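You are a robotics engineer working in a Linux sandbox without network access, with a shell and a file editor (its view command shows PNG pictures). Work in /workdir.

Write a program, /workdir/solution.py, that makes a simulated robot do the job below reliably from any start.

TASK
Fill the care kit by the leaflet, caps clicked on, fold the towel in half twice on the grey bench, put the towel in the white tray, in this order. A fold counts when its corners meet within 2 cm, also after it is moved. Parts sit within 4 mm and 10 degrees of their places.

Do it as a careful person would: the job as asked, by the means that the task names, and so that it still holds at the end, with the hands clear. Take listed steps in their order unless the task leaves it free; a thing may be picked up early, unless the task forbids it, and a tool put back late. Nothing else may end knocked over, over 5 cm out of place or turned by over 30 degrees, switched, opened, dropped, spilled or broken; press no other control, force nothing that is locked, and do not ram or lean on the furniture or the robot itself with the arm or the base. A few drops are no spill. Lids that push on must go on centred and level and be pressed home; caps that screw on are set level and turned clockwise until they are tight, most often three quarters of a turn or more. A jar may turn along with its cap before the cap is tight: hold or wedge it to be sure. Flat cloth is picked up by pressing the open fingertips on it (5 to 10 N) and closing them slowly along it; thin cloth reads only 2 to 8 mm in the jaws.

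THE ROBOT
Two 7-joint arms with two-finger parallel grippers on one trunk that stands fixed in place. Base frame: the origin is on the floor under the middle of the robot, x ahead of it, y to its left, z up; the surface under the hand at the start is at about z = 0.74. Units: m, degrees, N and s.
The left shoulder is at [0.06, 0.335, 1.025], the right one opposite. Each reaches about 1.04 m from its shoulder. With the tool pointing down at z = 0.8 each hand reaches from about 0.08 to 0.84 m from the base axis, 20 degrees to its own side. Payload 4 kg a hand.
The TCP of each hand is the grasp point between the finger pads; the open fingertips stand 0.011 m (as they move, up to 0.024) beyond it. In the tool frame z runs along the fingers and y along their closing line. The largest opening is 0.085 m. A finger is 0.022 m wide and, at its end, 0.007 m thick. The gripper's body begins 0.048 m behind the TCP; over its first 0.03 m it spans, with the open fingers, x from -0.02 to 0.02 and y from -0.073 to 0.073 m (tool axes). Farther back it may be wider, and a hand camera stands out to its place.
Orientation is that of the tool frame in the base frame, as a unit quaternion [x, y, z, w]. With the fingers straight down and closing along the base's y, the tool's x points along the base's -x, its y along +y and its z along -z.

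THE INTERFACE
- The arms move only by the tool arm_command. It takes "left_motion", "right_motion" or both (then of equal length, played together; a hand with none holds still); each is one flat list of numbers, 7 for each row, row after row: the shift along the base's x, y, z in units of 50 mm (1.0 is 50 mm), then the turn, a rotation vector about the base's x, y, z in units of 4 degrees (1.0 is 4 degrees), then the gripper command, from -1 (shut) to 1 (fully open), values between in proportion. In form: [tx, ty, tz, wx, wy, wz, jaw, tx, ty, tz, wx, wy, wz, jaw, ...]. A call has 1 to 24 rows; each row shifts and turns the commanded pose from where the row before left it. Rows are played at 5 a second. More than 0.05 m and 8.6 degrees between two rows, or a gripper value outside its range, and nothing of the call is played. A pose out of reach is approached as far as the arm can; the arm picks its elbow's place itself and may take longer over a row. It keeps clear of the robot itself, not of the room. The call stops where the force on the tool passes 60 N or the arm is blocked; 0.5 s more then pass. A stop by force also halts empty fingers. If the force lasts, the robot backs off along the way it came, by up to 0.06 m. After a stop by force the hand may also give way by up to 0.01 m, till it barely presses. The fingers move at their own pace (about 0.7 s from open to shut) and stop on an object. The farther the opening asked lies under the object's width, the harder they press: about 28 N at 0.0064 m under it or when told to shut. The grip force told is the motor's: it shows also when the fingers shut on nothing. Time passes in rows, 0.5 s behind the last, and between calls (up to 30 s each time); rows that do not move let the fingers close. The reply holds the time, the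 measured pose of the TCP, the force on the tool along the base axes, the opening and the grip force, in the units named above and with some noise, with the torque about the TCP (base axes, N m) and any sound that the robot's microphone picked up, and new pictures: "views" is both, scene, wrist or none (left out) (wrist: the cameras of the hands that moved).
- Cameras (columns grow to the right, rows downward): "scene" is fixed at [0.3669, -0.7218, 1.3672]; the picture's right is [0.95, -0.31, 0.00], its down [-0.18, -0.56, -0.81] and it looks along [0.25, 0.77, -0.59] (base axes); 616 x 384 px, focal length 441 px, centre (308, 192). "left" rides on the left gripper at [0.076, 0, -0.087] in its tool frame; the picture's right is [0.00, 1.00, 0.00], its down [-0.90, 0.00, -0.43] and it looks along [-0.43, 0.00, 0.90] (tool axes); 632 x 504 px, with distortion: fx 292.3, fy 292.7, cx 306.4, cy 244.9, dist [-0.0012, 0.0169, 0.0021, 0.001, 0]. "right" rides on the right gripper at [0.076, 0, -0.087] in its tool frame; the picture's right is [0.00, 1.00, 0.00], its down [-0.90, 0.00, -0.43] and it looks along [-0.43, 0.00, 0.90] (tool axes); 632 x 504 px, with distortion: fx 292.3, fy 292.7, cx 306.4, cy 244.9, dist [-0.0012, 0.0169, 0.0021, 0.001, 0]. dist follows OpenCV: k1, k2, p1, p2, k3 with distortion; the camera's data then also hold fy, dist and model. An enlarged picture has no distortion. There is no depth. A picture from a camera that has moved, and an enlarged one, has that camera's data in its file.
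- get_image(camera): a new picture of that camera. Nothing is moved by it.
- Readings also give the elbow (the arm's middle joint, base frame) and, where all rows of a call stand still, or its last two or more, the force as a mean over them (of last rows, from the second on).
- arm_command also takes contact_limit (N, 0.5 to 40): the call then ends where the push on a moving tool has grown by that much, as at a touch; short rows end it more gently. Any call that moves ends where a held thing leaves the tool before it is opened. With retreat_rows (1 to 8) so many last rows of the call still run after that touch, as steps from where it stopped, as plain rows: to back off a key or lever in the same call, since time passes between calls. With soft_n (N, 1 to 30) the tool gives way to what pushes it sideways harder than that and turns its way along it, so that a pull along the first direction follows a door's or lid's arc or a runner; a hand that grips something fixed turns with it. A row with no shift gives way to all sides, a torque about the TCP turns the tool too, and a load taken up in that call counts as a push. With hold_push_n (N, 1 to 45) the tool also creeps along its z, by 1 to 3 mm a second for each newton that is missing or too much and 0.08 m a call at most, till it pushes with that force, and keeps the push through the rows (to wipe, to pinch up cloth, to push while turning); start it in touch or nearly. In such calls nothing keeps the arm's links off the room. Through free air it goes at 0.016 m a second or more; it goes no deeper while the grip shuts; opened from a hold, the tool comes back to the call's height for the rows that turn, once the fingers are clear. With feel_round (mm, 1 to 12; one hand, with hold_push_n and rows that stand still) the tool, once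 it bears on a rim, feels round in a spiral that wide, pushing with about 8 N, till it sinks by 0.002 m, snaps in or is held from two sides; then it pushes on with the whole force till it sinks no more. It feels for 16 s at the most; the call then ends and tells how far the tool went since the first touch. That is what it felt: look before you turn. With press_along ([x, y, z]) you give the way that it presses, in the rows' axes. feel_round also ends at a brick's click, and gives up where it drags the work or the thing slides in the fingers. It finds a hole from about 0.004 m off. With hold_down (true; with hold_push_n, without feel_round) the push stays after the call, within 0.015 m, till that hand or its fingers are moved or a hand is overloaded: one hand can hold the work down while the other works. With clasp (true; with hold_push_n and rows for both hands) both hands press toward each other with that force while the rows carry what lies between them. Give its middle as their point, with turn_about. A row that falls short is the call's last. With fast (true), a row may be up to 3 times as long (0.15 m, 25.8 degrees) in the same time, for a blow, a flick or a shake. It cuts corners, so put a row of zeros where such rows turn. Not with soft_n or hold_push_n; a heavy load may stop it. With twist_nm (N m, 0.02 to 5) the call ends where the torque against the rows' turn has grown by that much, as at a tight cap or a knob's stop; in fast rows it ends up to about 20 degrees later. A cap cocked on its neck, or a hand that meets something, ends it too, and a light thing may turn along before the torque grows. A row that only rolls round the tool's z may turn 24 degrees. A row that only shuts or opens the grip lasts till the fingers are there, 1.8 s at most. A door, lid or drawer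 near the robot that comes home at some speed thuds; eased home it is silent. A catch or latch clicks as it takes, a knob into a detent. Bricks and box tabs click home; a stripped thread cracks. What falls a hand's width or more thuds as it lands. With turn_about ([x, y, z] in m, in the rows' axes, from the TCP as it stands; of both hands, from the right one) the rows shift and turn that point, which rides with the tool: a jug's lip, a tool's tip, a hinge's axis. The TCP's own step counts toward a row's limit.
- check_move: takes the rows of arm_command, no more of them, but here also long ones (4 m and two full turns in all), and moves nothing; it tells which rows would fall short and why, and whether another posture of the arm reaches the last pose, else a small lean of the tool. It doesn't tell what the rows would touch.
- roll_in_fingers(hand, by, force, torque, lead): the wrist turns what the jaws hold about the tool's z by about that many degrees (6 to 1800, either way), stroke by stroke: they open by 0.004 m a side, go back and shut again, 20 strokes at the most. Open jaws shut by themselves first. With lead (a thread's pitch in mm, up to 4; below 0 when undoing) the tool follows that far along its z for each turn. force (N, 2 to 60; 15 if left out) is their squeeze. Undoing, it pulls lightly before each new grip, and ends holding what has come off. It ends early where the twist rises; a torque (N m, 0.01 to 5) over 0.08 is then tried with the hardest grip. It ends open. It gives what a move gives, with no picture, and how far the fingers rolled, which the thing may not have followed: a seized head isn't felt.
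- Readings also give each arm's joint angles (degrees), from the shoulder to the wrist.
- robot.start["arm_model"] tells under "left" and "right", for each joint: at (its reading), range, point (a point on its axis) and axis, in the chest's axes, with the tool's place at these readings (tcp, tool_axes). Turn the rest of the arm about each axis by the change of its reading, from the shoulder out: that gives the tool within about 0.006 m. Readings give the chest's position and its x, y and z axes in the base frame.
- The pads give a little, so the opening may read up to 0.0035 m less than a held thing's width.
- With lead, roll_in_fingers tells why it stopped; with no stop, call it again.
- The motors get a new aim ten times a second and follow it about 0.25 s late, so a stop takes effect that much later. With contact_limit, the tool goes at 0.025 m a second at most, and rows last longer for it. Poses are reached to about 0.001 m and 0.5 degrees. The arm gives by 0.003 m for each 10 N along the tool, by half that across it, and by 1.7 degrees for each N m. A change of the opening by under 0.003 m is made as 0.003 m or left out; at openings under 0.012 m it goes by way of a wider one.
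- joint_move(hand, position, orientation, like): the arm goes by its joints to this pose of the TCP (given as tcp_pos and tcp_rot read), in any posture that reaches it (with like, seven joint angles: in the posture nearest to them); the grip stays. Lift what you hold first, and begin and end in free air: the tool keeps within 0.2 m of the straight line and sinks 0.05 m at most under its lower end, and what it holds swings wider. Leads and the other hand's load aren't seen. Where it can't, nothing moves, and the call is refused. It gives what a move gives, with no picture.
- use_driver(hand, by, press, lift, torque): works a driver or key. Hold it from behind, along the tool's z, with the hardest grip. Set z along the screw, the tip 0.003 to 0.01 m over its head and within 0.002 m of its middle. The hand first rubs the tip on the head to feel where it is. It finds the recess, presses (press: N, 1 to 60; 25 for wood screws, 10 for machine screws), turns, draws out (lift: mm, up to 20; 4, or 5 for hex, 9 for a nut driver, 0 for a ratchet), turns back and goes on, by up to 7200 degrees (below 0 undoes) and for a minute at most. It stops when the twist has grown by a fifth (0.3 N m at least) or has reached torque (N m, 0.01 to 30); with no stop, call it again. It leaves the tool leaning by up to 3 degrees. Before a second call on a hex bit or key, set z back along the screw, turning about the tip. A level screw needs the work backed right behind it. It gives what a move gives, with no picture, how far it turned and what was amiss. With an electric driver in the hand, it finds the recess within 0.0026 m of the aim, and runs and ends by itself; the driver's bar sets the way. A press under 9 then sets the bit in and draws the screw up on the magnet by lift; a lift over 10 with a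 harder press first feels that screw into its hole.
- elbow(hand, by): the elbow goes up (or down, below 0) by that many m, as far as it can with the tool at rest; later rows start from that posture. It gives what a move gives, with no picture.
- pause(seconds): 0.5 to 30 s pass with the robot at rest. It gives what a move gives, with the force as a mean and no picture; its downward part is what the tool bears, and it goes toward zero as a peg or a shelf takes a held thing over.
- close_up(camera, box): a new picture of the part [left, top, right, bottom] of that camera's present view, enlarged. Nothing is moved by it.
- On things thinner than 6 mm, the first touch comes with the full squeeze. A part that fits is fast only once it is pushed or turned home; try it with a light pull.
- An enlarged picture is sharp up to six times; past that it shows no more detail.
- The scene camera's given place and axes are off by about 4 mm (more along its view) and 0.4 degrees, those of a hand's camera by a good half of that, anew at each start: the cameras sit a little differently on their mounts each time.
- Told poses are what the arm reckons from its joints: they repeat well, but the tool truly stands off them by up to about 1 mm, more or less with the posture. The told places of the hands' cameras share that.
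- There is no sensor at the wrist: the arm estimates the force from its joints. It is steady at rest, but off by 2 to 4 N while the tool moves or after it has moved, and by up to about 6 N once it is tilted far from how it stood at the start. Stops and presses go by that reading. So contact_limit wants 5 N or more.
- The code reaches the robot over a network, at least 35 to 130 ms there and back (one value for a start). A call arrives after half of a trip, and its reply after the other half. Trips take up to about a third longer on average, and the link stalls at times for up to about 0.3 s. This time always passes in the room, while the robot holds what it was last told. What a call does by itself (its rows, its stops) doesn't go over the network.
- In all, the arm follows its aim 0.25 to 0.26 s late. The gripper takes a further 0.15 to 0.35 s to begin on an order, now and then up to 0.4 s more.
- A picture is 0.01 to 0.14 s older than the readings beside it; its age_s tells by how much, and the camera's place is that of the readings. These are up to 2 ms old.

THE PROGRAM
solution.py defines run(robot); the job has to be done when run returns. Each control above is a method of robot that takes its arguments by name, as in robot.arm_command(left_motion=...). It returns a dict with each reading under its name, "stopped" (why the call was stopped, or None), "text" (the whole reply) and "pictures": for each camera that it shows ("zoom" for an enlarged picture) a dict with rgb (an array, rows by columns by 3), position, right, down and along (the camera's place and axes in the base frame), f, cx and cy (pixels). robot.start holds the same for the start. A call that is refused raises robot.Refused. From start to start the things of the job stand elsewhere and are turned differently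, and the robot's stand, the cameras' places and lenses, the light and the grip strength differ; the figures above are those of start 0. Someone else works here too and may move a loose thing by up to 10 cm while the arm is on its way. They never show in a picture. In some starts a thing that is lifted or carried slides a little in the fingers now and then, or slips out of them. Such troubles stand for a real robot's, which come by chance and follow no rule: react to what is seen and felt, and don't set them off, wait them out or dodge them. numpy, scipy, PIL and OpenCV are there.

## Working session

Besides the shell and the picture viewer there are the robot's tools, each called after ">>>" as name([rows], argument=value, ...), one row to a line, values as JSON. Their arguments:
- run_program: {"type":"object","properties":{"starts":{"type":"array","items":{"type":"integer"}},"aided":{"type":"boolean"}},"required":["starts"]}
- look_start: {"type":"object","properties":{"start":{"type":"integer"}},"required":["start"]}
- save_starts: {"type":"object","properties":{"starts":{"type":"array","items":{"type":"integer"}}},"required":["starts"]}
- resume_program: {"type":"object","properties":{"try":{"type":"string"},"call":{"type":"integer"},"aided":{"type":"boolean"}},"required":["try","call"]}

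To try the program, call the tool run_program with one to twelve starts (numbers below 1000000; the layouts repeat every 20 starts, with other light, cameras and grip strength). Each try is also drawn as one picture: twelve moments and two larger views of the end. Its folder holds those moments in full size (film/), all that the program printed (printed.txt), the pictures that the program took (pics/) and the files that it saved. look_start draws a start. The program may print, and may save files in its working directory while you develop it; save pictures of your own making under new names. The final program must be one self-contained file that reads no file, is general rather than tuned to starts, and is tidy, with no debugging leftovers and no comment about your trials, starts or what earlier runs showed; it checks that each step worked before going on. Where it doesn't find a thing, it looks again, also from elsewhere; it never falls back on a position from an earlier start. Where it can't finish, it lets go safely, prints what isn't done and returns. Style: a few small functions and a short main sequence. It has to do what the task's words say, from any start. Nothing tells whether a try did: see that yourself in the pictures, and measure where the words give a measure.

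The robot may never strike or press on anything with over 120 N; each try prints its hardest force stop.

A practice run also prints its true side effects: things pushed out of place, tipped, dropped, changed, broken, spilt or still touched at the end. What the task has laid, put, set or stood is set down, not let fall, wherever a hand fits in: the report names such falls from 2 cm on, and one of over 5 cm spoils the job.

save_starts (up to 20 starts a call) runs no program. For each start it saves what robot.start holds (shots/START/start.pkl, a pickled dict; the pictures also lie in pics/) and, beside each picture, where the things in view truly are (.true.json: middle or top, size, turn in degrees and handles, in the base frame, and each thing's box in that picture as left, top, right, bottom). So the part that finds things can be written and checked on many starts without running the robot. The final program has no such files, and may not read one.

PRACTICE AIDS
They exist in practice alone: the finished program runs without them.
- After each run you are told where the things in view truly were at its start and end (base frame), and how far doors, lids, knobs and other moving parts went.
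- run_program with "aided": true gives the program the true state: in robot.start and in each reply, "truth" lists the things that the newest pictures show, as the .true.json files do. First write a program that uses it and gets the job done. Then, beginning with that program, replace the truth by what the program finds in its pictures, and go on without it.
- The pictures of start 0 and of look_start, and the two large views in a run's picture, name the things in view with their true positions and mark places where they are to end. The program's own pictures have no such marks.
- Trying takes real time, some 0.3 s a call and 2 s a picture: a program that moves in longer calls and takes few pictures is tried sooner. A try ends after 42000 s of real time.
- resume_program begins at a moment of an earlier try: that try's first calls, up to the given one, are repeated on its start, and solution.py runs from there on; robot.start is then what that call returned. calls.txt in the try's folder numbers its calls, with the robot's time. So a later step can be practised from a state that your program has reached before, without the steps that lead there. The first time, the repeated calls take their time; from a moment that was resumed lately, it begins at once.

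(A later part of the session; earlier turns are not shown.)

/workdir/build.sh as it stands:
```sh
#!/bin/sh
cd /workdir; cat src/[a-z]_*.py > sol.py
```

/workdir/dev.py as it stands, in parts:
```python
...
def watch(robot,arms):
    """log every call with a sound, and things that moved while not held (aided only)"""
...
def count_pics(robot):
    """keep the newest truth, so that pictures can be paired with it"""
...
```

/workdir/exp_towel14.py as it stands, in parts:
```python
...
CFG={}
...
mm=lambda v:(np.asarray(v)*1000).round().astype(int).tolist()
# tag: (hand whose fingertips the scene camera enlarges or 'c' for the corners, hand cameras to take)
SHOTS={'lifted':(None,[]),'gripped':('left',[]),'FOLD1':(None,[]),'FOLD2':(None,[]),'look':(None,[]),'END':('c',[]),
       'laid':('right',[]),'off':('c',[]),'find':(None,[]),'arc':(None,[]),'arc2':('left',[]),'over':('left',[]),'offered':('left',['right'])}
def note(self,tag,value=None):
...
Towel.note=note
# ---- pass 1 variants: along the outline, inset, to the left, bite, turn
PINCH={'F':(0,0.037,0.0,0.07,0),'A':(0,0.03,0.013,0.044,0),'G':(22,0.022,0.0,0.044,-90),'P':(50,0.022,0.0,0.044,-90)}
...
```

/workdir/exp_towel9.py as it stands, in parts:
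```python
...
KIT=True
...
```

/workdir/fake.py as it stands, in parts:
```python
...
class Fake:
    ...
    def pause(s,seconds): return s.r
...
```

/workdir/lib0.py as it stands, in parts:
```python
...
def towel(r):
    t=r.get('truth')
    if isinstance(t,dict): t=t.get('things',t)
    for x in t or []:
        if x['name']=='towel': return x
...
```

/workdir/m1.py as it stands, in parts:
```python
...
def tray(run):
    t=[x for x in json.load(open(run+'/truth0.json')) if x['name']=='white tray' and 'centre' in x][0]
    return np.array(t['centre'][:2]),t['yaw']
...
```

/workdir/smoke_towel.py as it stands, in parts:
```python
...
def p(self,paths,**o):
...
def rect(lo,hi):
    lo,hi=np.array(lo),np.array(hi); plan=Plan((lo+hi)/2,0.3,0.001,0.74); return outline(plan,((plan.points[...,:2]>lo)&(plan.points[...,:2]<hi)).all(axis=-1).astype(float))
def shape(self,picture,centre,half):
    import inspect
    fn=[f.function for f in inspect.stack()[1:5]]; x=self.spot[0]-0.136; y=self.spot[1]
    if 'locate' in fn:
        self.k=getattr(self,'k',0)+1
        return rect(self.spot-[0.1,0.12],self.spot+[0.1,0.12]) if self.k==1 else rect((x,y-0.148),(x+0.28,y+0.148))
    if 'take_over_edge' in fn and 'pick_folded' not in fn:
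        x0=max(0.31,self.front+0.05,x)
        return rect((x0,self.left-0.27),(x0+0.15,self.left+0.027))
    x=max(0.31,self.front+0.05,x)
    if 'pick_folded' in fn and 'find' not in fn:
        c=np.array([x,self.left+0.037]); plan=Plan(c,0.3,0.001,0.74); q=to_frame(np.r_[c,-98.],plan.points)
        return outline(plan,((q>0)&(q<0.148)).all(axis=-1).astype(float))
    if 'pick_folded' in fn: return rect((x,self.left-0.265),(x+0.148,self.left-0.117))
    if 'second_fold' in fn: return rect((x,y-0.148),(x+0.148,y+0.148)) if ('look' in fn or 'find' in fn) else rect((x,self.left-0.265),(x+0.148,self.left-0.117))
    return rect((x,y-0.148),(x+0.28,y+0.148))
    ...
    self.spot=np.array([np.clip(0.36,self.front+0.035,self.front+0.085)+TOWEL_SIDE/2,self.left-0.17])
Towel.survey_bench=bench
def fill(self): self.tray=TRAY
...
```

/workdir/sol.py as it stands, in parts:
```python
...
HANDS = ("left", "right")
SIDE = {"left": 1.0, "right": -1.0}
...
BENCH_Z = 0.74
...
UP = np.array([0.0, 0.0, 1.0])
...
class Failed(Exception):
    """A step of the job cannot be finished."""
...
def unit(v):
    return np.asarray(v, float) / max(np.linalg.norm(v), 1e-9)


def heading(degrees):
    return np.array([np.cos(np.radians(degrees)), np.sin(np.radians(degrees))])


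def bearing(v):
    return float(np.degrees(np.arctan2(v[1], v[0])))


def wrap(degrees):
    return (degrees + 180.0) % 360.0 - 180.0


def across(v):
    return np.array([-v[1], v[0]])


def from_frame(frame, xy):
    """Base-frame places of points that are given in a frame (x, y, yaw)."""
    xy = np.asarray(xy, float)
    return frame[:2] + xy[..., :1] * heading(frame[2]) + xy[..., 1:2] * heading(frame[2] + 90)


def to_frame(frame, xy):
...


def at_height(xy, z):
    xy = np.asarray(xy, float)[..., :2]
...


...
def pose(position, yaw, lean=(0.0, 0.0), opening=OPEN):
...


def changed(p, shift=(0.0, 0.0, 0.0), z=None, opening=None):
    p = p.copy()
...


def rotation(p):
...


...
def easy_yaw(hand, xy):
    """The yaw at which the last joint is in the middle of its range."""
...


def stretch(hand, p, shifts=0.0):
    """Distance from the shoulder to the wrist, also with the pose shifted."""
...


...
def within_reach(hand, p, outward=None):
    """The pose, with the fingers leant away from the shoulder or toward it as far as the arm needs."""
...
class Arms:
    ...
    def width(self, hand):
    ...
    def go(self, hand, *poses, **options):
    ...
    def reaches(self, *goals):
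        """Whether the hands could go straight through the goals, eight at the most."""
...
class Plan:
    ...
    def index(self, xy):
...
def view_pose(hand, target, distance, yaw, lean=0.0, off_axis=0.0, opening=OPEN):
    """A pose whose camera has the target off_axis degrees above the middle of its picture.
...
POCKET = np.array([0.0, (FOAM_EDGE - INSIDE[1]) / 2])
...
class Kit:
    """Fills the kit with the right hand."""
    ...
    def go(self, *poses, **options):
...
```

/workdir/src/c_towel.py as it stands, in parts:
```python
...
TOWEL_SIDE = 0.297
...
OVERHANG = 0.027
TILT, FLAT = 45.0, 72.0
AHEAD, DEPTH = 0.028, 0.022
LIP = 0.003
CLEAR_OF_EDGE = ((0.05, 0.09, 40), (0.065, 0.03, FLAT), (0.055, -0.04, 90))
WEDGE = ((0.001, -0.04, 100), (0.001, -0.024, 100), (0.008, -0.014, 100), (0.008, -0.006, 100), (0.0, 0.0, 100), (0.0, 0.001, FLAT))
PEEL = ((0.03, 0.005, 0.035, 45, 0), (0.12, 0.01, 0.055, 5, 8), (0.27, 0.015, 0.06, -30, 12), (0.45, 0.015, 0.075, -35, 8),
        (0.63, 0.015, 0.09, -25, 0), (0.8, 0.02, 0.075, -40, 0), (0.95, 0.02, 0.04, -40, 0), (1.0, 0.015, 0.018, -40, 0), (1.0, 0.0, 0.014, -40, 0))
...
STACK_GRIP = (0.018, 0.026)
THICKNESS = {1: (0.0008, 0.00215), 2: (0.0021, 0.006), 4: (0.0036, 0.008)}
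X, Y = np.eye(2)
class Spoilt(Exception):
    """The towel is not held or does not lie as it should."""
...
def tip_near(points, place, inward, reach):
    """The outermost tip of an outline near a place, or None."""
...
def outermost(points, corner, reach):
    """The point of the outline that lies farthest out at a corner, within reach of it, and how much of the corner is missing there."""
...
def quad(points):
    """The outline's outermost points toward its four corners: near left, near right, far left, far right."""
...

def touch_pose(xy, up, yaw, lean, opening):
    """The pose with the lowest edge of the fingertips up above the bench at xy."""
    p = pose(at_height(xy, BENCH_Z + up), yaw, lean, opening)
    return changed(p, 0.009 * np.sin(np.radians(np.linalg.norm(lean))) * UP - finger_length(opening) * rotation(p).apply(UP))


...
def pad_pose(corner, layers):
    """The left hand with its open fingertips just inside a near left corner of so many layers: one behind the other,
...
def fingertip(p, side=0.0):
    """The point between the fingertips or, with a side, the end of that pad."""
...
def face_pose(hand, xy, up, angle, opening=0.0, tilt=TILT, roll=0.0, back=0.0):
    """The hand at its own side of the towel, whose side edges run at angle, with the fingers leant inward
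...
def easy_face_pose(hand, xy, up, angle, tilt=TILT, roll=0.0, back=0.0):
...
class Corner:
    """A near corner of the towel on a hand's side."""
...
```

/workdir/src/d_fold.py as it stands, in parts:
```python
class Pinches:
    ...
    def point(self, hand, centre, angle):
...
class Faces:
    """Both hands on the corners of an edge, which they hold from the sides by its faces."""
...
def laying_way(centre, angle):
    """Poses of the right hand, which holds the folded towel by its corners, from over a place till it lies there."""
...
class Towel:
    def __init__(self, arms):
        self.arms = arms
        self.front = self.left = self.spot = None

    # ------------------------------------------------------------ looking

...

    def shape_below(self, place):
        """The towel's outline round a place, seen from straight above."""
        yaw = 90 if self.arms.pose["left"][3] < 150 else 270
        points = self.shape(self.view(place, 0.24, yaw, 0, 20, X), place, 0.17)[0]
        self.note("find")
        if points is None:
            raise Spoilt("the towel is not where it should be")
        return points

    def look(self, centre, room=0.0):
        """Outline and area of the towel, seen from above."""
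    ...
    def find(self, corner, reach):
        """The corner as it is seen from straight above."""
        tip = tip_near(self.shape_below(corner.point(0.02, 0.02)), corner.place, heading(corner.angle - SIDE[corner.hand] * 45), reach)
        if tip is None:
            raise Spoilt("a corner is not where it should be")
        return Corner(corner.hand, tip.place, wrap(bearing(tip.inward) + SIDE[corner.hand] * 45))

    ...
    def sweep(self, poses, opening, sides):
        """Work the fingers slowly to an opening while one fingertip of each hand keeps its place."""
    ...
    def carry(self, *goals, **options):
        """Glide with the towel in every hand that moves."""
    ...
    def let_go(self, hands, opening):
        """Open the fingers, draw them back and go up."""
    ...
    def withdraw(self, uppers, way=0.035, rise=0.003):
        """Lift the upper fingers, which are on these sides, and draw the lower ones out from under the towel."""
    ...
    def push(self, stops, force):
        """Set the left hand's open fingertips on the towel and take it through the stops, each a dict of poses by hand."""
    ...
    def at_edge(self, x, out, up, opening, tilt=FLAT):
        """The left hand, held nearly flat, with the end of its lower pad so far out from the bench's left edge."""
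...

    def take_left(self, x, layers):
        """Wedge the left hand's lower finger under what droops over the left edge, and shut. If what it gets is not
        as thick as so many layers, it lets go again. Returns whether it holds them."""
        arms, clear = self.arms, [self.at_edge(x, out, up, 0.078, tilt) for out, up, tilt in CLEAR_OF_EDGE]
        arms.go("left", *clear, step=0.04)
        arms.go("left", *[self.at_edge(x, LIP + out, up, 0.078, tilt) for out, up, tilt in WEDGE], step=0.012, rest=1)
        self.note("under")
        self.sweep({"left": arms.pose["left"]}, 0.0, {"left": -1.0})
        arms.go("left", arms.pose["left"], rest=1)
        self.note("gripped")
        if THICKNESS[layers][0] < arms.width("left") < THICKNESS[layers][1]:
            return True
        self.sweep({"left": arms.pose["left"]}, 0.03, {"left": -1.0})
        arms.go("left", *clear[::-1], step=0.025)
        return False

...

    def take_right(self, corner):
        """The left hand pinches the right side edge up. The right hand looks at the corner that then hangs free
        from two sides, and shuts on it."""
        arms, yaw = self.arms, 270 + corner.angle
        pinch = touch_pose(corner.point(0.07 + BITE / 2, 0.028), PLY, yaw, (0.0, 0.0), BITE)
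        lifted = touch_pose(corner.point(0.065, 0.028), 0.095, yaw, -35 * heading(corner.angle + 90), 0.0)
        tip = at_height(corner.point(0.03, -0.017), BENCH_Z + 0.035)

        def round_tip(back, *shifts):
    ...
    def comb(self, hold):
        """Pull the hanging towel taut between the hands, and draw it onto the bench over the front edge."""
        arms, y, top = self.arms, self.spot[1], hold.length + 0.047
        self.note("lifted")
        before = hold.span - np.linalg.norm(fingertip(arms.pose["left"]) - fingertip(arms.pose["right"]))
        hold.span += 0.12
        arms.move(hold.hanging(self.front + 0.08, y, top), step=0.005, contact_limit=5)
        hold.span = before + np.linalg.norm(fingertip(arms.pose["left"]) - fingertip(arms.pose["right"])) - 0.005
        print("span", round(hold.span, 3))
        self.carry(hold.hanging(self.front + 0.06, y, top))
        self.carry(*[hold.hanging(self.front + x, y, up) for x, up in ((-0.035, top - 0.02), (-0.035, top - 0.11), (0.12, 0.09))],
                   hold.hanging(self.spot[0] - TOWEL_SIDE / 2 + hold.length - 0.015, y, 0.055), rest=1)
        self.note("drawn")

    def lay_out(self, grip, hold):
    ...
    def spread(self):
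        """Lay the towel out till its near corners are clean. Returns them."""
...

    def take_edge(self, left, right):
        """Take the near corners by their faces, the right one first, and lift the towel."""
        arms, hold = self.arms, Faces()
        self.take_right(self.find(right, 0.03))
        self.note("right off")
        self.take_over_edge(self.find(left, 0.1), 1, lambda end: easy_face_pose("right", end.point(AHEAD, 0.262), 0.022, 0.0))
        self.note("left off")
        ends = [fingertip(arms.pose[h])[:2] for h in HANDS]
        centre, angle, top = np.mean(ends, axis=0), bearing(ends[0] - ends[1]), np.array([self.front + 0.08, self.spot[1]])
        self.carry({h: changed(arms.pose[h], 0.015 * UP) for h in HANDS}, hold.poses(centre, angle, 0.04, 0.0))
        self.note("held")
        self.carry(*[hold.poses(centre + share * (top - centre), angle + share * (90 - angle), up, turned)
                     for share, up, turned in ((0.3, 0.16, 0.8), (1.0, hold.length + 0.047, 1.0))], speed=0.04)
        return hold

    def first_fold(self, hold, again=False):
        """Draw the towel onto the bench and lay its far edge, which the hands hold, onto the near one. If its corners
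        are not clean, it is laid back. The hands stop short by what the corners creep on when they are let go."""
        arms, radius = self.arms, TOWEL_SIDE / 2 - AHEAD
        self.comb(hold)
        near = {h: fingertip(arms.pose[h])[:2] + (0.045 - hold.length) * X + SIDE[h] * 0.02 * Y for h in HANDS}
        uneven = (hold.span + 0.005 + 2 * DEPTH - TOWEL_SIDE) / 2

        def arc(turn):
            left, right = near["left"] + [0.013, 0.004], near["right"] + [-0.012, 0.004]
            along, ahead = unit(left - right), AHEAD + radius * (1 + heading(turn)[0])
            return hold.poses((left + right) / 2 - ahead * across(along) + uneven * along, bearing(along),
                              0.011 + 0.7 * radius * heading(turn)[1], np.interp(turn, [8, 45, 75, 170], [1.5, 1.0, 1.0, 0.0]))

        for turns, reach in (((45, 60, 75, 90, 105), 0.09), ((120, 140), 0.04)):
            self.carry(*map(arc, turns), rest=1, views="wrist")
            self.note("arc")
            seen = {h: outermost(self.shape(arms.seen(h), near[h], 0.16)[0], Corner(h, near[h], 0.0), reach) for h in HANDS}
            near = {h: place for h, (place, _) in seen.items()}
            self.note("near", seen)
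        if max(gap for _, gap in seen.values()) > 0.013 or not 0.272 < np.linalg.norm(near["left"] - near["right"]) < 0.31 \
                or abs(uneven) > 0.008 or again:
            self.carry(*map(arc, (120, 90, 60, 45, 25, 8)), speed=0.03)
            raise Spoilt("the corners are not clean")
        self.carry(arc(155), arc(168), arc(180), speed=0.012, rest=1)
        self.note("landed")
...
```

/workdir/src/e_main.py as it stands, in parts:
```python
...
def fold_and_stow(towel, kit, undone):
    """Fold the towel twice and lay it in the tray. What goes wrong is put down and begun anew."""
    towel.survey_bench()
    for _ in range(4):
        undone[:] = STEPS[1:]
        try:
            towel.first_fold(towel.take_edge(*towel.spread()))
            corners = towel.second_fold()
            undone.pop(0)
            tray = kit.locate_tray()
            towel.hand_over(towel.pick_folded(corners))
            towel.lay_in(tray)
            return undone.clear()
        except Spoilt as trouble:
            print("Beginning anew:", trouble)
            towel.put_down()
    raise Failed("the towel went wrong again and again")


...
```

View /workdir/viz/a.png

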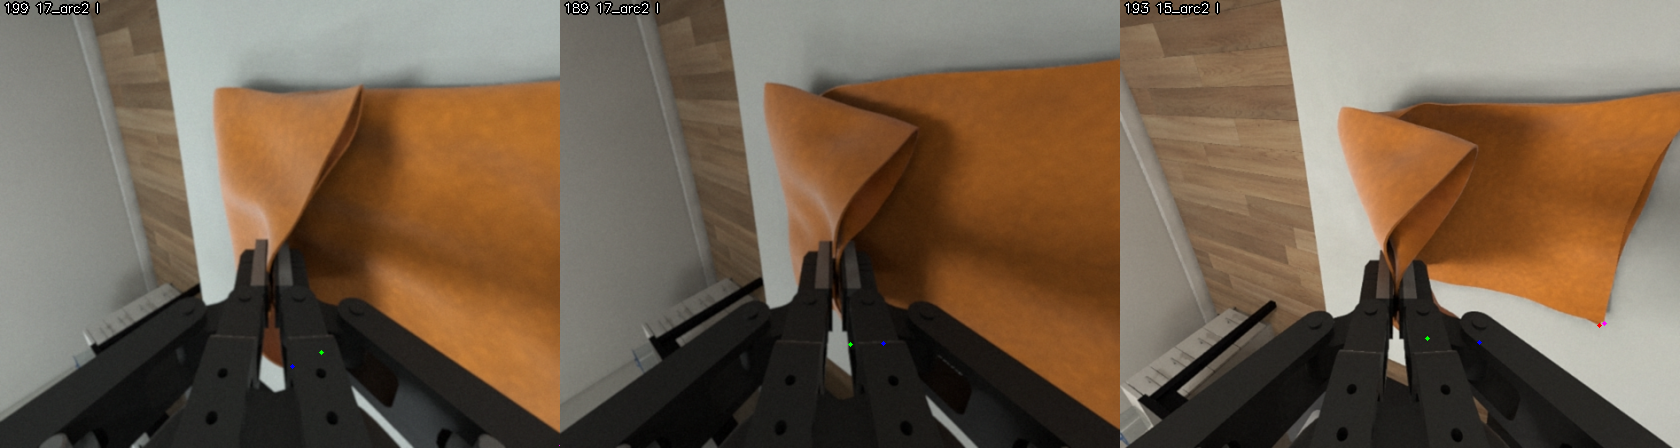

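```bash
cd /workdir && grep -n 'left, right = near' old_src13/d_fold.py old_src14/d_fold.py; python3 tl2.py 050 'left off|right off|^off|landed|near err|span|anew|look area' 142 143 145 149 152 | grep -v '^ \[\[' | cut -c1-130
```

```text
old_src13/d_fold.py:415:            left, right = near["left"] + 0.008 * X, near["right"] - 0.007 * X
old_src14/d_fold.py:408:            left, right = near["left"] + 0.009 * X, near["right"] - 0.01 * X
== start142
 look area 0.0222 t260 w85.1/85.1 620,-6,4 615,103,1 460,92,2 479,2,1
 span 0.167
 look area 0.0670 t298 w84.1/85.1 649,9,17 627,184,1 360,218,2 433,-64,1
 right off [[-31, 1, -22]]
 left off [[-29, 1, -20]]
 span 0.242
 near err [([1, 0], 'z', 1, 'gap', 2), ([-11, 9], 'z', 12, 'gap', -6)] 276
 near err [([1, 0], 'z', 1, 'gap', 0), ([-6, 7], 'z', 10, 'gap', -4)] 280
 Beginning anew: the corners are not clean
 look area 0.0755 t396 w84.8/85.1 410,-56,11 439,229,1 680,213,8 648,-77,14
 right off [[-31, 1, -28]]
 left off [[-26, -2, -23]]
 span 0.243
 near err [([-1, -1], 'z', 4, 'gap', 1), ([4, 0], 'z', 1, 'gap', 0)] 294
 near err [([-1, -1], 'z', 4, 'gap', 1), ([4, 0], 'z', 1, 'gap', 0)] 294
 landed t474 w1.6/1.6 384,2,40 420,276,24 411,286,4 379,-8,1
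 off t483 w17.6/17.6 370,-11,8 408,278,2 411,286,1 378,-8,1
 left off [[-43, -3, -30], [-30, -1, -38]]
 off t543 w18.4/85.1 394,65,8 417,52,14 425,50,11 403,67,1
== start143
 look area 0.0228 t319 w85.1/85.1 701,18,1 673,116,1 528,81,1 565,-4,1
 span 0.165
 look area 0.0748 t358 w84.0/85.1 649,32,2 635,205,1 389,224,3 422,-65,1
 right off [[-27, 4, -20]]
 left off [[-26, -1, -20]]
 span 0.246
 near err [([-13, -12], 'z', 1, 'gap', 9), ([2, -1], 'z', 3, 'gap', -4)] 267
 near err [([-10, -9], 'z', 1, 'gap', 9), ([3, -1], 'z', 3, 'gap', -5)] 270
 Beginning anew: the corners are not clean
 look area 0.0850 t447 w82.9/84.0 390,-23,3 452,251,1 741,200,1 678,-82,4
 right off [[-24, 1, -23]]
 left off [[-22, -9, -17]]
 span 0.243
 near err [([0, -1], 'z', 4, 'gap', 0), ([6, -3], 'z', 1, 'gap', 0)] 295
 near err [([-1, -1], 'z', 4, 'gap', 1), ([3, -2], 'z', 1, 'gap', 0)] 294
 landed t524 w2.1/2.1 407,9,27 446,286,18 435,297,4 403,6,1
 off t529 w17.5/17.5 396,5,3 438,288,3 435,297,2 403,6,1
 left off [[-76, -28, -21], [-72, -41, -14]]
 off t588 w17.8/85.1 429,60,3 462,37,12 411,55,1 436,62,1
== start145
 look area 0.0224 t266 w85.1/85.1 577,-4,2 542,95,1 397,36,2 442,-38,1
 span 0.175
 look area 0.0687 t306 w85.1/83.6 577,-5,1 548,196,1 303,244,2 341,-48,1
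 right off [[-30, 1, -21]]
 left off [[-28, 0, -22]]
 span 0.242
 near err [([0, -1], 'z', 1, 'gap', 4), ([4, 1], 'z', 1, 'gap', -4)] 281
 near err [([0, -1], 'z', 1, 'gap', 4), ([5, 3], 'z', 1, 'gap', -3)] 279
 Beginning anew: the corners are not clean
 look area 0.0853 t410 w84.7/85.1 323,-41,1 358,246,1 650,213,1 613,-71,4
 right off [[-22, 11, -24]]
 left off [[-23, 1, -25]]
 span 0.247
 near err [([2, 0], 'z', 2, 'gap', 2), ([4, 0], 'z', 1, 'gap', 1)] 294
 near err [([2, 0], 'z', 2, 'gap', 3), ([5, -1], 'z', 1, 'gap', 1)] 295
 landed t490 w1.5/1.5 310,-4,21 345,284,30 332,290,1 308,-4,1
 off t495 w17.7/17.7 302,-3,1 335,289,3 332,290,1 308,-4,1
 left off [[-64, -13, -24], [-62, -14, -25]]
 off t557 w18.4/85.1 327,48,1 332,44,11 331,49,11 334,48,1
== start149
 look area 0.0222 t273 w85.2/84.9 656,87,5 645,192,1 492,176,2 519,91,1
 span 0.129
 look area 0.0616 t311 w85.2/85.2 641,107,12 632,219,1 384,323,2 420,33,1
 right off [[-26, 10, -23]]
 left off [[-32, 1, -21]]
 span 0.238
 near err [([1, -5], 'z', 1, 'gap', 6), ([-25, 19], 'z', 23, 'gap', 0)] 265
 near err [([2, -2], 'z', 1, 'gap', 5), ([-16, 16], 'z', 23, 'gap', 1)] 275
 Beginning anew: the corners are not clean
 look area 0.0750 t403 w85.2/85.2 425,50,23 476,335,1 702,293,15 639,9,6
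 right off [[-26, -4, -46]]
 left off [[-30, -5, -4]]
 span 0.246
 near err [([3, 1], 'z', 2, 'gap', 1), ([5, 0], 'z', 1, 'gap', 0)] 296
 near err [([3, 1], 'z', 2, 'gap', 1), ([5, 0], 'z', 1, 'gap', 1)] 295
 landed t492 w1.5/2.1 414,73,46 436,359,6 429,380,2 406,85,1
 off t497 w17.7/18.0 403,65,8 432,356,3 428,380,2 405,86,1
 left off [[-51, -10, -16], [-29, 0, -39]]
 off t559 w18.3/84.9 420,140,8 434,152,15 445,135,2 423,159,1
== start152
 look area 0.0223 t274 w85.3/84.8 533,32,3 544,137,1 391,149,2 400,61,1
 span 0.193
 look area 0.0710 t313 w83.6/83.2 557,-3,1 549,168,1 291,234,2 340,-56,2
 right off [[-26, 9, -21]]
 left off [[-27, 1, -22]]
 span 0.242
 near err [([4, -2], 'z', 1, 'gap', 2), ([4, 2], 'z', 1, 'gap', -7)] 289
 near err [([2, -2], 'z', 1, 'gap', 2), ([4, 1], 'z', 1, 'gap', -6)] 289
 Beginning anew: the corners are not clean
 look area 0.0854 t408 w84.4/84.0 305,-27,1 357,262,1 650,205,1 594,-77,1
 right off [[-21, 14, -22]]
 left off [[-27, -9, -26]]
 span 0.24
 near err [([-1, -1], 'z', 5, 'gap', 1), ([5, 0], 'z', 1, 'gap', 3)] 291
 near err [([-1, -1], 'z', 5, 'gap', 2), ([4, 1], 'z', 1, 'gap', 2)] 291
 landed t487 w2.1/1.7 308,-4,18 341,286,22 332,291,5 305,-2,1
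 off t492 w17.6/17.6 301,-5,2 329,287,2 331,291,3 305,-3,1
 left off [[-36, -8, -35], [-27, -1, -39]]
 off t552 w18.5/85.3 319,59,3 348,44,10 355,47,7 324,62,1
```

```bash
cd /workdir && cat > /tmp/par.py <<'E'
import time
def run(robot):
    t=time.time(); robot.pause(seconds=8); open('wall.txt','w').write(f"{t:.1f} {time.time():.1f}")
E
cp /tmp/par.py solution.py
```

```text
(no output)
```

>>> run_program(starts=[1], aided=true)

```text
start 1: the program ran to its end; ended at 9 s after 1 calls; force stops 0; side effects: none; picture: runs/054_start1/film.png
truly, at the start (base frame, m): white tray middle [0.536, -0.372, 0.751], turned 1.0 degrees; lens mist bottle middle [0.596, -0.367, 0.781], turned 1.0 degrees; black dust blower middle [0.482, -0.37, 0.79], turned 1.0 degrees; anti-fog dropper middle [0.477, -0.431, 0.774], turned 1.0 degrees; seal grease pot middle [0.537, -0.43, 0.761], turned 1.0 degrees; purple lens brush middle [0.597, -0.429, 0.773], turned 1.0 degrees; yellow swab tube middle [0.543, -0.368, 0.775], turned 1.0 degrees; blue mist cap middle [0.471, -0.487, 0.756], turned 0.0 degrees; green dropper cap middle [0.605, -0.485, 0.754], turned 0.0 degrees; orange grease lid middle [0.518, -0.486, 0.749], turned 0.0 degrees; purple brush cap middle [0.565, -0.486, 0.757], turned 0.0 degrees; towel middle [0.494, 0.056, 0.768], its own corners [[0.596, 0.022, 0.742], [0.56, 0.118, 0.741], [0.413, 0.06, 0.742], [0.461, -0.016, 0.741]], 29% lying open; grey bench top [0.648, -0.286, 0.74], turned 90.0 degrees; white tray top [0.536, -0.427, 0.744], turned 1.0 degrees; care kit leaflet middle [0.771, -0.203, 0.873], turned -91.0 degrees
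truly, at the end (base frame, m): white tray middle [0.536, -0.372, 0.751], turned 1.0 degrees; lens mist bottle middle [0.596, -0.367, 0.781], turned 1.0 degrees; black dust blower middle [0.482, -0.37, 0.79], turned 1.0 degrees; anti-fog dropper middle [0.477, -0.431, 0.774], turned 1.0 degrees; seal grease pot middle [0.537, -0.43, 0.761], turned 1.0 degrees; purple lens brush middle [0.597, -0.429, 0.773], turned 1.0 degrees; yellow swab tube middle [0.543, -0.368, 0.775], turned 1.0 degrees; blue mist cap middle [0.471, -0.487, 0.756], turned 0.0 degrees; green dropper cap middle [0.605, -0.485, 0.754], turned 0.0 degrees; orange grease lid middle [0.518, -0.486, 0.749], turned 0.0 degrees; purple brush cap middle [0.565, -0.486, 0.757], turned 0.0 degrees; towel middle [0.494, 0.056, 0.768], its own corners [[0.596, 0.022, 0.742], [0.56, 0.118, 0.741], [0.413, 0.06, 0.742], [0.461, -0.016, 0.741]], 29% lying open; grey bench top [0.648, -0.286, 0.74], turned 90.0 degrees; white tray top [0.536, -0.427, 0.744], turned 1.0 degrees; care kit leaflet middle [0.771, -0.203, 0.873], turned -91.0 degrees
```

>>> run_program(starts=[3], aided=true)

```text
start 3: the program ran to its end; ended at 9 s after 1 calls; force stops 0; side effects: none; picture: runs/055_start3/film.png
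truly, at the start (base frame, m): white tray middle [0.532, -0.418, 0.751], turned -14.0 degrees; lens mist bottle middle [0.591, -0.428, 0.781], turned -14.0 degrees; black dust blower middle [0.48, -0.403, 0.79], turned -14.0 degrees; anti-fog dropper middle [0.46, -0.46, 0.774], turned -14.0 degrees; seal grease pot middle [0.518, -0.474, 0.761], turned -14.0 degrees; purple lens brush middle [0.577, -0.489, 0.773], turned -14.0 degrees; yellow swab tube middle [0.54, -0.416, 0.775], turned -14.0 degrees; blue mist cap middle [0.441, -0.513, 0.756], turned -14.0 degrees; green dropper cap middle [0.571, -0.545, 0.754], turned -14.0 degrees; orange grease lid middle [0.487, -0.524, 0.749], turned -14.0 degrees; purple brush cap middle [0.532, -0.535, 0.757], turned -14.0 degrees; towel middle [0.608, 0.062, 0.767], its own corners [[0.701, 0.018, 0.741], [0.673, 0.116, 0.741], [0.528, 0.081, 0.741], [0.565, -0.004, 0.741]], 29% lying open; white tray top [0.519, -0.471, 0.744], turned -14.0 degrees; teal t-shirt middle [0.757, -0.856, 0.772], its own corners (two of the hem, then the upper outer ends) [[0.743, -0.771, 0.742], [0.761, -0.848, 0.741], [0.659, -0.904, 0.741], [0.831, -0.799, 0.741]], the middle of its top edge [0.729, -0.946, 0.742], 21% lying open
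truly, at the end (base frame, m): white tray middle [0.532, -0.418, 0.751], turned -14.0 degrees; lens mist bottle middle [0.591, -0.428, 0.781], turned -14.0 degrees; black dust blower middle [0.48, -0.403, 0.79], turned -14.0 degrees; anti-fog dropper middle [0.46, -0.46, 0.774], turned -14.0 degrees; seal grease pot middle [0.518, -0.474, 0.761], turned -14.0 degrees; purple lens brush middle [0.577, -0.489, 0.773], turned -14.0 degrees; yellow swab tube middle [0.54, -0.416, 0.775], turned -14.0 degrees; blue mist cap middle [0.441, -0.513, 0.756], turned -14.0 degrees; green dropper cap middle [0.571, -0.545, 0.754], turned -14.0 degrees; orange grease lid middle [0.487, -0.524, 0.749], turned -14.0 degrees; purple brush cap middle [0.532, -0.535, 0.757], turned -14.0 degrees; towel middle [0.608, 0.062, 0.767], its own corners [[0.701, 0.018, 0.741], [0.673, 0.116, 0.741], [0.528, 0.081, 0.741], [0.565, -0.004, 0.741]], 29% lying open; white tray top [0.519, -0.471, 0.744], turned -14.0 degrees; teal t-shirt middle [0.757, -0.856, 0.772], its own corners (two of the hem, then the upper outer ends) [[0.743, -0.771, 0.742], [0.761, -0.848, 0.741], [0.659, -0.904, 0.741], [0.831, -0.799, 0.741]], the middle of its top edge [0.729, -0.946, 0.742], 21% lying open
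```

```bash
cd /workdir; for d in runs/054* runs/055*; do echo $d $(cat $d/wall.txt); done
```

```text
runs/054_start1 1798809013.6 1798809028.0
runs/055_start3 1798809101.8 1798809123.2
```

```bash
cd /workdir && cp -r src old_src15 && python3 - <<'E'
import re
s=open('src/c_towel.py').read()
a=s.index('PEEL = ('); b=s.index('THICKNESS =')
s=s[:a]+'''PEEL = ((0.04, 0.0, 0.03, 40), (0.12, 0.0, 0.04, 0), (0.25, 0.0, 0.042, -35), (0.45, 0.005, 0.042, -40), (0.63, 0.01, 0.042, -40),
        (0.8, 0.015, 0.038, -40), (0.95, 0.015, 0.03, -40), (1.0, 0.015, 0.018, -40), (1.0, 0.0, 0.014, -40))
EDGE_GRIPS = {1: (AHEAD, OVERHANG, 0.0), 2: (0.058, OVERHANG, 0.0), 4: (0.05, 0.037, -8.0)}
STACK_GRIP = (0.024, 0.03)
'''+s[b:]
s=s.replace("4: (0.0036, 0.008)}","4: (0.0034, 0.008)}")
s=s.replace('''def touch_pose(''','''def neat(points, area, length):
    """Whether an outline is that of the towel folded to half its side by this length, with nothing standing out."""
    sides = np.sort(cv2.minAreaRect((points * 1000).astype(np.float32))[1]) / 1000 if area > 0.01 else np.zeros(2)
    print("   neat", (sides * 1000).round().tolist(), round(area, 4), round(area / max(sides.prod(), 1e-6), 3))
    return (np.abs(sides - [TOWEL_SIDE / 2, length] - 0.008) < 0.022).all() and area > 0.82 * sides.prod()


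def touch_pose(''',1)
open('src/c_towel.py','w').write(s)

s=open('src/d_fold.py').read()
s=s.replace('''        self.front = self.left = self.spot = None
''','''        self.front = self.left = self.spot = None
        self.passes = 0
''')
s=s.replace('''    def shape_below(self, place):
        """The towel's outline round a place, seen from straight above."""
        yaw = 90 if self.arms.pose["left"][3] < 150 else 270
        points = self.shape(self.view(place, 0.24, yaw, 0, 20, X), place, 0.17)[0]
        self.note("find")
        if points is None:
            raise Spoilt("the towel is not where it should be")
        return points
''','''    def shape_below(self, place, distance=0.24):
        """The towel's outline and area round a place, seen from straight above."""
        yaw = 90 if self.arms.pose["left"][3] < 150 else 270
        points, area = self.shape(self.view(place, distance, yaw, 0, 20, X), place, 0.17)
        self.note("find")
        if area < 0.002:
            raise Spoilt("the towel is not where it should be")
        return points, area
''')
s=s.replace("tip_near(self.shape_below(corner.point(0.02, 0.02)), corner.place","tip_near(self.shape_below(corner.point(0.02, 0.02))[0], corner.place")
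a=s.index('    def take_left('); b=s.index('    def take_right(')
s=s[:a]+'''    def take_left(self, place, layers):
        """Wedge the left hand's lower finger under what droops over the left edge beside a corner's place, and shut.
        If what it gets is not as thick as so many layers, it lets go again. Returns whether it holds them."""
        arms, x = self.arms, place[0] + EDGE_GRIPS[layers][0]
        clear = [self.at_edge(x, out, up, 0.078, tilt) for out, up, tilt in CLEAR_OF_EDGE]
        arms.go("left", *clear, step=0.04)
        arms.go("left", *[self.at_edge(x, LIP + out, up, 0.078, tilt) for out, up, tilt in WEDGE], step=0.012, rest=1)
        self.note("under")
        self.sweep({"left": arms.pose["left"]}, 0.0, {"left": -1.0})
        arms.go("left", arms.pose["left"], rest=1)
        self.note("gripped")
        if THICKNESS[layers][0] < arms.width("left") < THICKNESS[layers][1]:
            return True
        self.sweep({"left": arms.pose["left"]}, 0.03, {"left": -1.0})
        arms.go("left", *clear[::-1], step=0.025)
        return False

    def pulls(self, corner, layers, follow=None):
        """Pull a corner of so many layers out over the bench's left edge and yield its place; if that is not enough, do it
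        again. A right hand that holds the towel follows by the pose that follow gives. The folded towel is measured by
        its inner side, for it slides off if it is pulled too far."""
        _, out, angle = EDGE_GRIPS[layers]
        end = Corner("left", np.array([max(corner.place[0], 0.31, self.front + 0.05), self.left + out]), angle)
        for _ in range(3):
            stops = [{"left": pad_pose(c, layers)} for c in (corner, end)]
            if follow:
                stops[0]["right"], stops[1]["right"] = self.arms.pose["right"], follow(end)
            self.push(stops, 6.0)
            points = self.shape_below(end.point(0.02, 0.075 if layers == 4 else 0.035), 0.3 if layers == 4 else 0.24)[0]
            x = (points[np.abs(points[:, 1] - self.left + 0.012) < 0.012, 0] - (out + 0.024) * heading(angle)[1]).min(initial=end.place[0])
            beside = points[np.abs(points[:, 0] - x - 0.035) < 0.035, 1]
            y = beside.min(initial=9.0) + TOWEL_SIDE / 2 + 0.011 if layers == 4 else beside.max(initial=-9.0)
            print("   edge", round(x - end.place[0], 3), "overhang", round(y - self.left, 3), round(beside.max(initial=-9.0) - self.left, 3))
            if abs(y - self.left) > 0.08 or abs(x - end.place[0]) > 0.05:
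                break
            if -0.016 < y - end.place[1] < 0.013:
                yield np.array([x, end.place[1]])
            corner = Corner("left", np.array([x, y + 0.006]), angle)
        raise Spoilt("the left hand did not get the towel's edge")

'''+s[b:]
s=s.replace('''        self.note("drawn")
''','''        self.passes += 1
        self.note("drawn")
''')
a=s.index('    def take_edge(')
s=s[:a]+'''    def take_edge(self, left, right):
        """Take the near corners by their faces, the right one first, lift the towel and comb it."""
        arms, hold = self.arms, Faces()
        self.take_right(self.find(right, 0.03))
        self.note("right off")
        for place in self.pulls(self.find(left, 0.1), 1, lambda end: easy_face_pose("right", end.point(AHEAD, 0.262), 0.022, 0.0)):
            if self.take_left(place, 1):
                break
        self.note("left off")
        ends = [fingertip(arms.pose[h])[:2] for h in HANDS]
        centre, angle, top = np.mean(ends, axis=0), bearing(ends[0] - ends[1]), np.array([self.front + 0.08, self.spot[1]])
        self.carry({h: changed(arms.pose[h], 0.015 * UP) for h in HANDS}, hold.poses(centre, angle, 0.04, 0.0))
        self.note("held")
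        self.carry(*[hold.poses(centre + share * (top - centre), angle + share * (90 - angle), up, turned)
                     for share, up, turned in ((0.3, 0.16, 0.8), (1.0, hold.length + 0.047, 1.0))], speed=0.04)
        self.comb(hold)
        return hold

    def lay_flat(self, hold):
        """Lay the edge that the hands hold down beyond the rest, and let go."""
        end = self.spot + (TOWEL_SIDE / 2 - AHEAD + 0.02) * X
        self.carry(hold.poses(end - 0.015 * X, 90, 0.046, 1.27), hold.poses(end, 90, 0.023, 1.5), speed=0.03)
        self.let_go(HANDS, 0.05)

    def draw_out(self):
        """Bring the towel to lie flat with its far edge in the hands. Each pass swaps the near and the far edge, and the
        corners that the heap was pinched by stay creased: they must be in the hands now, so that they end up inside."""
        hold = self.take_edge(*self.spread())
        if self.passes % 2 == 0:
            self.lay_flat(hold)
            hold = self.take_edge(*self.spread())
        return hold

    def first_fold(self, hold):
        """Lay the far edge, which the hands hold, onto the near one. If its corners are not clean, it is laid back.
        The hands stop short by what the corners creep on when they are let go."""
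        arms, radius = self.arms, TOWEL_SIDE / 2 - AHEAD
        near = {h: fingertip(arms.pose[h])[:2] + (0.045 - hold.length) * X + SIDE[h] * 0.02 * Y for h in HANDS}
        uneven = (hold.span + 0.005 + 2 * DEPTH - TOWEL_SIDE) / 2

        def arc(turn):
            left, right = near["left"] + [0.009, 0.004], near["right"] + [-0.002, 0.002]
            along, ahead = unit(left - right), AHEAD + radius * (1 + heading(turn)[0])
            return hold.poses((left + right) / 2 - ahead * across(along) + uneven * along, bearing(along),
                              0.011 + 0.7 * radius * heading(turn)[1], np.interp(turn, [8, 45, 75, 170], [1.5, 1.0, 1.0, 0.0]))

        for turns, reach in (((45, 60, 75, 90, 105), 0.09), ((120, 140), 0.04)):
            self.carry(*map(arc, turns), rest=1, views="wrist")
            self.note("arc")
            seen = {h: outermost(self.shape(arms.seen(h), near[h], 0.16)[0], Corner(h, near[h], 0.0), reach) for h in HANDS}
            near = {h: place for h, (place, _) in seen.items()}
            self.note("near", seen)
        if max(gap for _, gap in seen.values()) > 0.013 or not 0.272 < np.linalg.norm(near["left"] - near["right"]) < 0.31 \\
                or abs(uneven) > 0.008:
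            self.carry(*map(arc, (120, 90, 60, 45)), speed=0.03)
            self.lay_flat(hold)
            raise Spoilt("the corners are not clean")
        self.carry(arc(155), arc(168), arc(180), speed=0.012, rest=1)
        self.note("landed")
        self.withdraw(SIDE)

    def second_fold(self):
        """Pull the left end over the bench's edge, grip it and peel it over onto the right end. Returns the corners there.
        It lands a little too far back and is drawn forward, which pulls its free part straight."""
        points, area = self.look(self.spot - 0.075 * X, 0.3)
        self.note("FOLD1")
        if not neat(points, area, TOWEL_SIDE):
            raise Spoilt("the first fold is askew")
        corners = quad(points)
        angle = bearing(corners[0] - corners[1]) - 90
        for end in self.pulls(Corner("left", self.find(Corner("left", corners[0], angle), 0.03).place, angle), 2):
            near = self.find(Corner("right", end - 0.285 * Y, 0.0), 0.05).place
            self.note("stack", near)
            if self.take_left(end, 2):
                break
        self.note("left off")
        start, corners = fingertip(self.arms.pose["left"])[:2], Corner("right", near, bearing(end - near) - 90)
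        goal = corners.point(start[0] - end[0] - 0.004, end[1] - start[1] + 0.004)
        way = [{"left": face_pose("left", start + share * (goal - start) + aside * X, up, share * corners.angle, 0.0, tilt)}
               for share, aside, up, tilt in PEEL]
        self.carry(*way[:-4])
        self.carry(*way[-4:], speed=0.015, rest=1)
        self.note("over")
        self.withdraw({"left": -1.0})
        return corners

    # ------------------------------------------------------------ stowing

    def check_folded(self, corners):
        """Look whether the towel is a neat square. Returns its corners as they are seen."""
        points, area = self.shape_below(corners.point(0.075, 0.075), 0.3)
        self.note("FOLD2")
        tip = tip_near(points, corners.place, heading(corners.angle + 45), 0.04)
        if not neat(points, area, TOWEL_SIDE / 2) or tip is None:
            raise Spoilt("the second fold is askew")
        return Corner("right", tip.place, (cv2.minAreaRect((points * 1000).astype(np.float32))[2] + 45) % 90 - 45)

    def pick_folded(self, corners):
        """Turn the folded towel's open side out over the left edge, and take it with the left hand. Returns the corners' place."""
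        return next(place for place in self.pulls(Corner("left", corners.place, corners.angle + 90), 4) if self.take_left(place, 4))

    def hand_over(self, place):
        """Lift the folded towel, whose corners lie at a place beside the left hand's fingers, and pass them to the right hand."""
        arms, angle = self.arms, EDGE_GRIPS[4][2]
        self.note("left off")
        start, top = fingertip(arms.pose["left"])[:2], np.array([max(0.4, self.front + 0.12), self.left - 0.22])
        self.carry(*[{"left": face_pose("left", start + share * (top - start), up, 0.0, 0.0, tilt, roll)} for share, up, tilt, roll in (
            (0.0, 0.02, FLAT, 0), (0.1, 0.08, 60, 20), (0.35, 0.19, 45, 70), (1.0, 0.29, TILT + angle, 90))], speed=0.03)
        tips = fingertip(arms.pose["left"]) + rotation(arms.pose["left"]).apply([place[0] - start[0], 0.0, start[1] - place[1]])
        self.note("tip", tips)
        facing = face_pose("right", top, 0.29, 0.0, 0.0, TILT, 90)
        for further in (0.0, 0.008):
            grip = changed(facing, tips + rotation(facing).apply([STACK_GRIP[0] + further, 0.0, STACK_GRIP[1]]) - fingertip(facing))
            arms.go("right", changed(grip, rotation(grip).apply(-0.07 * UP), opening=0.07), step=0.05)
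            self.note("offered")
            arms.go("right", changed(grip, opening=0.07), step=0.02, rest=1)
            arms.go("right", grip, rest=1)
            self.note("right off")
            if arms.width("right") > THICKNESS[4][0]:
                self.let_go(["left"], 0.03)
                arms.go("left", changed(arms.pose["left"], 0.12 * np.r_[Y, 0.0]))
                self.note("passed")
                return
            self.let_go(["right"], 0.07)
        raise Spoilt("the right hand did not get all layers")

    def lay_in(self, tray):
        """Lay the towel that hangs in the right hand into the tray's empty part, the hand clear of the foam's side."""
        arms, centre = self.arms, from_frame(tray, POCKET)
        easy = easy_yaw("right", centre)
        ways = [laying_way(centre, easy - 157 + wrap(tray[2] + side - easy + 157)) for side in (0, 90, -90)]

        def strain(way):
            poses = [goal["right"] for goal in way]
            return max(abs(stretch("right", p) - 0.48) for p in poses) + max(abs(p[3] - easy) for p in poses) / 1500

        print("ways", [round(strain(way), 2) for way in ways])
        way = next((way for way in sorted(ways, key=strain) if arms.reaches(*way)), None)
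        if way is None:
            raise Spoilt("the tray is out of reach")
        self.carry(way[0], speed=0.03, rest=2)
        self.note("overtray")
        self.carry(*way[1:], speed=0.018, rest=1)
        self.note("laid")
        self.withdraw({"right": -1.0}, 0.045, 0.01)

    def check_stowed(self, tray):
        """Look whether the towel lies in the tray's empty part as a neat square."""
        arms, centre = self.arms, from_frame(tray, POCKET)
        arms.go("right", within_reach("right", changed(arms.pose["right"], z=BENCH_Z + 0.17)))
        view = view_pose("right", at_height(centre, BENCH_Z), 0.3, arms.pose["right"][3], 0, 20)
        arms.go("right", within_reach("right", view), rest=1, views="wrist")
        points, area = self.shape(arms.seen("right"), centre, 0.14)
        self.note("END")
        if not neat(points, area, TOWEL_SIDE / 2) or np.abs(to_frame(tray, points) - POCKET).max() > 0.1:
            raise Failed("the towel does not lie neatly in the tray")
'''
open('src/d_fold.py','w').write(s)
s=open('src/e_main.py').read()
s=s.replace('''            towel.first_fold(towel.take_edge(*towel.spread()))
            corners = towel.second_fold()
''','''            towel.first_fold(towel.draw_out())
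            corners = towel.check_folded(towel.second_fold())
''').replace('''            towel.lay_in(tray)
''','''            towel.lay_in(tray)
            towel.check_stowed(tray)
''')
open('src/e_main.py','w').write(s)

s=open('exp_towel14.py').read()
a=s.index('# ---- pass 1 variants')
s=s[:a].replace("'arc':(None,[]),'arc2':('left',[]),'over':('left',[]),'offered':('left',['right'])","'arc':(None,[]),'over':('left',[]),'offered':(None,['right'])").replace("'gripped':('left',[])","'gripped':(None,['left'])").replace("'laid':('right',[]),'off':('c',[])","'laid':(None,[]),'off':(None,[])").replace("'END':('c',[])","'END':(None,[])")+'''KIT=False
real_survey=Towel.survey_bench
def survey(self):
    CFG['towel']=self; dev.log('KIT done',self.arms.reply['t']); real_survey(self)
Towel.survey_bench=survey
if not KIT:
    Kit.fill=lambda self:None
    Kit.locate_tray=lambda self:np.array([CFG['towel'].front+0.24,CFG['towel'].left-0.23,0.0])
real_check=Towel.check_stowed
def check(self,tray):
    try: real_check(self,tray)
    finally: dev.log('in tray',mm(to_frame(tray,corners(self))-POCKET))
Towel.check_stowed=check
def run(robot):
    dev.watch(robot,None); dev.count_pics(robot); CFG.clear()
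    sol.run(robot)
LIMIT=260
'''
open('exp_towel15.py','w').write(s)
s=open('smoke_towel.py').read()
s=s.replace("""    if 'take_over_edge' in fn and 'pick_folded' not in fn:""","""    if 'check_stowed' in fn: return rect(np.array(centre[:2])-0.07,np.array(centre[:2])+0.07)
    if 'pulls' in fn and '<genexpr>' not in fn:""")
s=s.replace("if 'pick_folded' in fn and 'find' not in fn:","if '<genexpr>' in fn:").replace("if 'pick_folded' in fn: return","if 'check_folded' in fn: return")
s=s.replace("""    if 'second_fold' in fn: return rect((x,y-0.148),(x+0.148,y+0.148)) if ('look' in fn or 'find' in fn) else rect((x,self.left-0.265),(x+0.148,self.left-0.117))""","""    if 'second_fold' in fn: return rect((x,y-0.148),(x+0.148,y+0.148)) if ('look' in fn or centre[1]>y) else rect((x,self.left-0.265),(x+0.148,self.left+0.027))""")
s=s.replace("Towel.survey_bench=bench","ex.real_survey=bench")
open('smoke_towel.py','w').write(s)
E
./build.sh; NOKIT=1 timeout 500 python3 smoke_towel.py exp_towel15 0 10 6 7 2>&1 | tail -20; tail -12 /tmp/fake_start0/log.txt | cut -c1-200
```

```text
0 129 277 {('drawn', 'left'): (0.73, 0.73)} GAPS {'rightgrip': 0.037, 'offered': 0.014, 'right off': 0.016} LOW {'look area 0.0471l': -0.004, 'look area 0.0471r': -0.004, 'pressedl': -0.008, 'pressedr': -0.007, 'shutl': -0.002, 'shutr': -0.002, 'findl': -0.006, 'FOLD2l': 0.0} ['END']
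10 130 281 {} GAPS {'rightgrip': 0.037, 'offered': 0.014, 'right off': 0.016} LOW {'look area 0.0471l': -0.004, 'look area 0.0471r': -0.004, 'pressedl': -0.007, 'pressedr': -0.007, 'shutl': -0.001, 'shutr': -0.001, 'findl': -0.006, 'FOLD2l': 0.0} ['END']
6 130 278 {('drawn', 'left'): (0.724, 0.734)} GAPS {'rightgrip': 0.037, 'offered': 0.014, 'right off': 0.016} LOW {'look area 0.0471l': -0.004, 'look area 0.0471r': -0.004, 'pressedl': -0.008, 'pressedr': -0.007, 'shutl': -0.002, 'shutr': -0.002, 'findl': -0.006, 'FOLD2l': 0.0} ['END']
7 130 279 {('drawn', 'left'): (0.726, 0.726)} GAPS {'rightgrip': 0.037, 'offered': 0.014, 'right off': 0.016} LOW {'look area 0.0471l': -0.004, 'look area 0.0471r': -0.004, 'pressedl': -0.007, 'pressedr': -0.007, 'shutl': -0.001, 'shutr': -0.001, 'findl': -0.006, 'FOLD2l': 0.0} ['END']
      [[695, 95, 2], [683, 203, 1], [529, 182, 1], [552, 93, 1]] 0.29 0.833
ways [np.float64(0.45), np.float64(0.51), np.float64(0.2)]
overtray   t265.5 real2 stop=None |l [0.472, 0.351, 1.14] F[0.0, 0.0, 0.0] w30.0 |r [0.651, 0.044, 1.039] F[0.0, 0.0, 0.0] w1.6
      [[695, 95, 2], [683, 203, 1], [529, 182, 1], [552, 93, 1]] 0.29 0.833
laid       t270.8 real2 stop=None |l [0.472, 0.351, 1.14] F[0.0, 0.0, 0.0] w30.0 |r [0.533, 0.168, 0.773] F[0.0, 0.0, 0.0] w1.6
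      [[695, 95, 2], [683, 203, 1], [529, 182, 1], [552, 93, 1]] 0.29 0.833
off        t274.7 real2 stop=None |l [0.472, 0.351, 1.14] F[0.0, 0.0, 0.0] w30.0 |r [0.494, 0.168, 0.87] F[0.0, 0.0, 0.0] w18.0
      [[695, 95, 2], [683, 203, 1], [529, 182, 1], [552, 93, 1]] 0.29 0.833
END        t277.1 real2 stop=None |l [0.472, 0.351, 1.14] F[0.0, 0.0, 0.0] w30.0 |r [0.592, 0.168, 0.952] F[0.0, 0.0, 0.0] w85.0
      [[695, 95, 2], [683, 203, 1], [529, 182, 1], [552, 93, 1]] 0.29 0.833
   neat [138.0, 139.0] 0.0192 1.0
in tray [[103, -26], [91, 82], [-63, 61], [-40, -28]]
```

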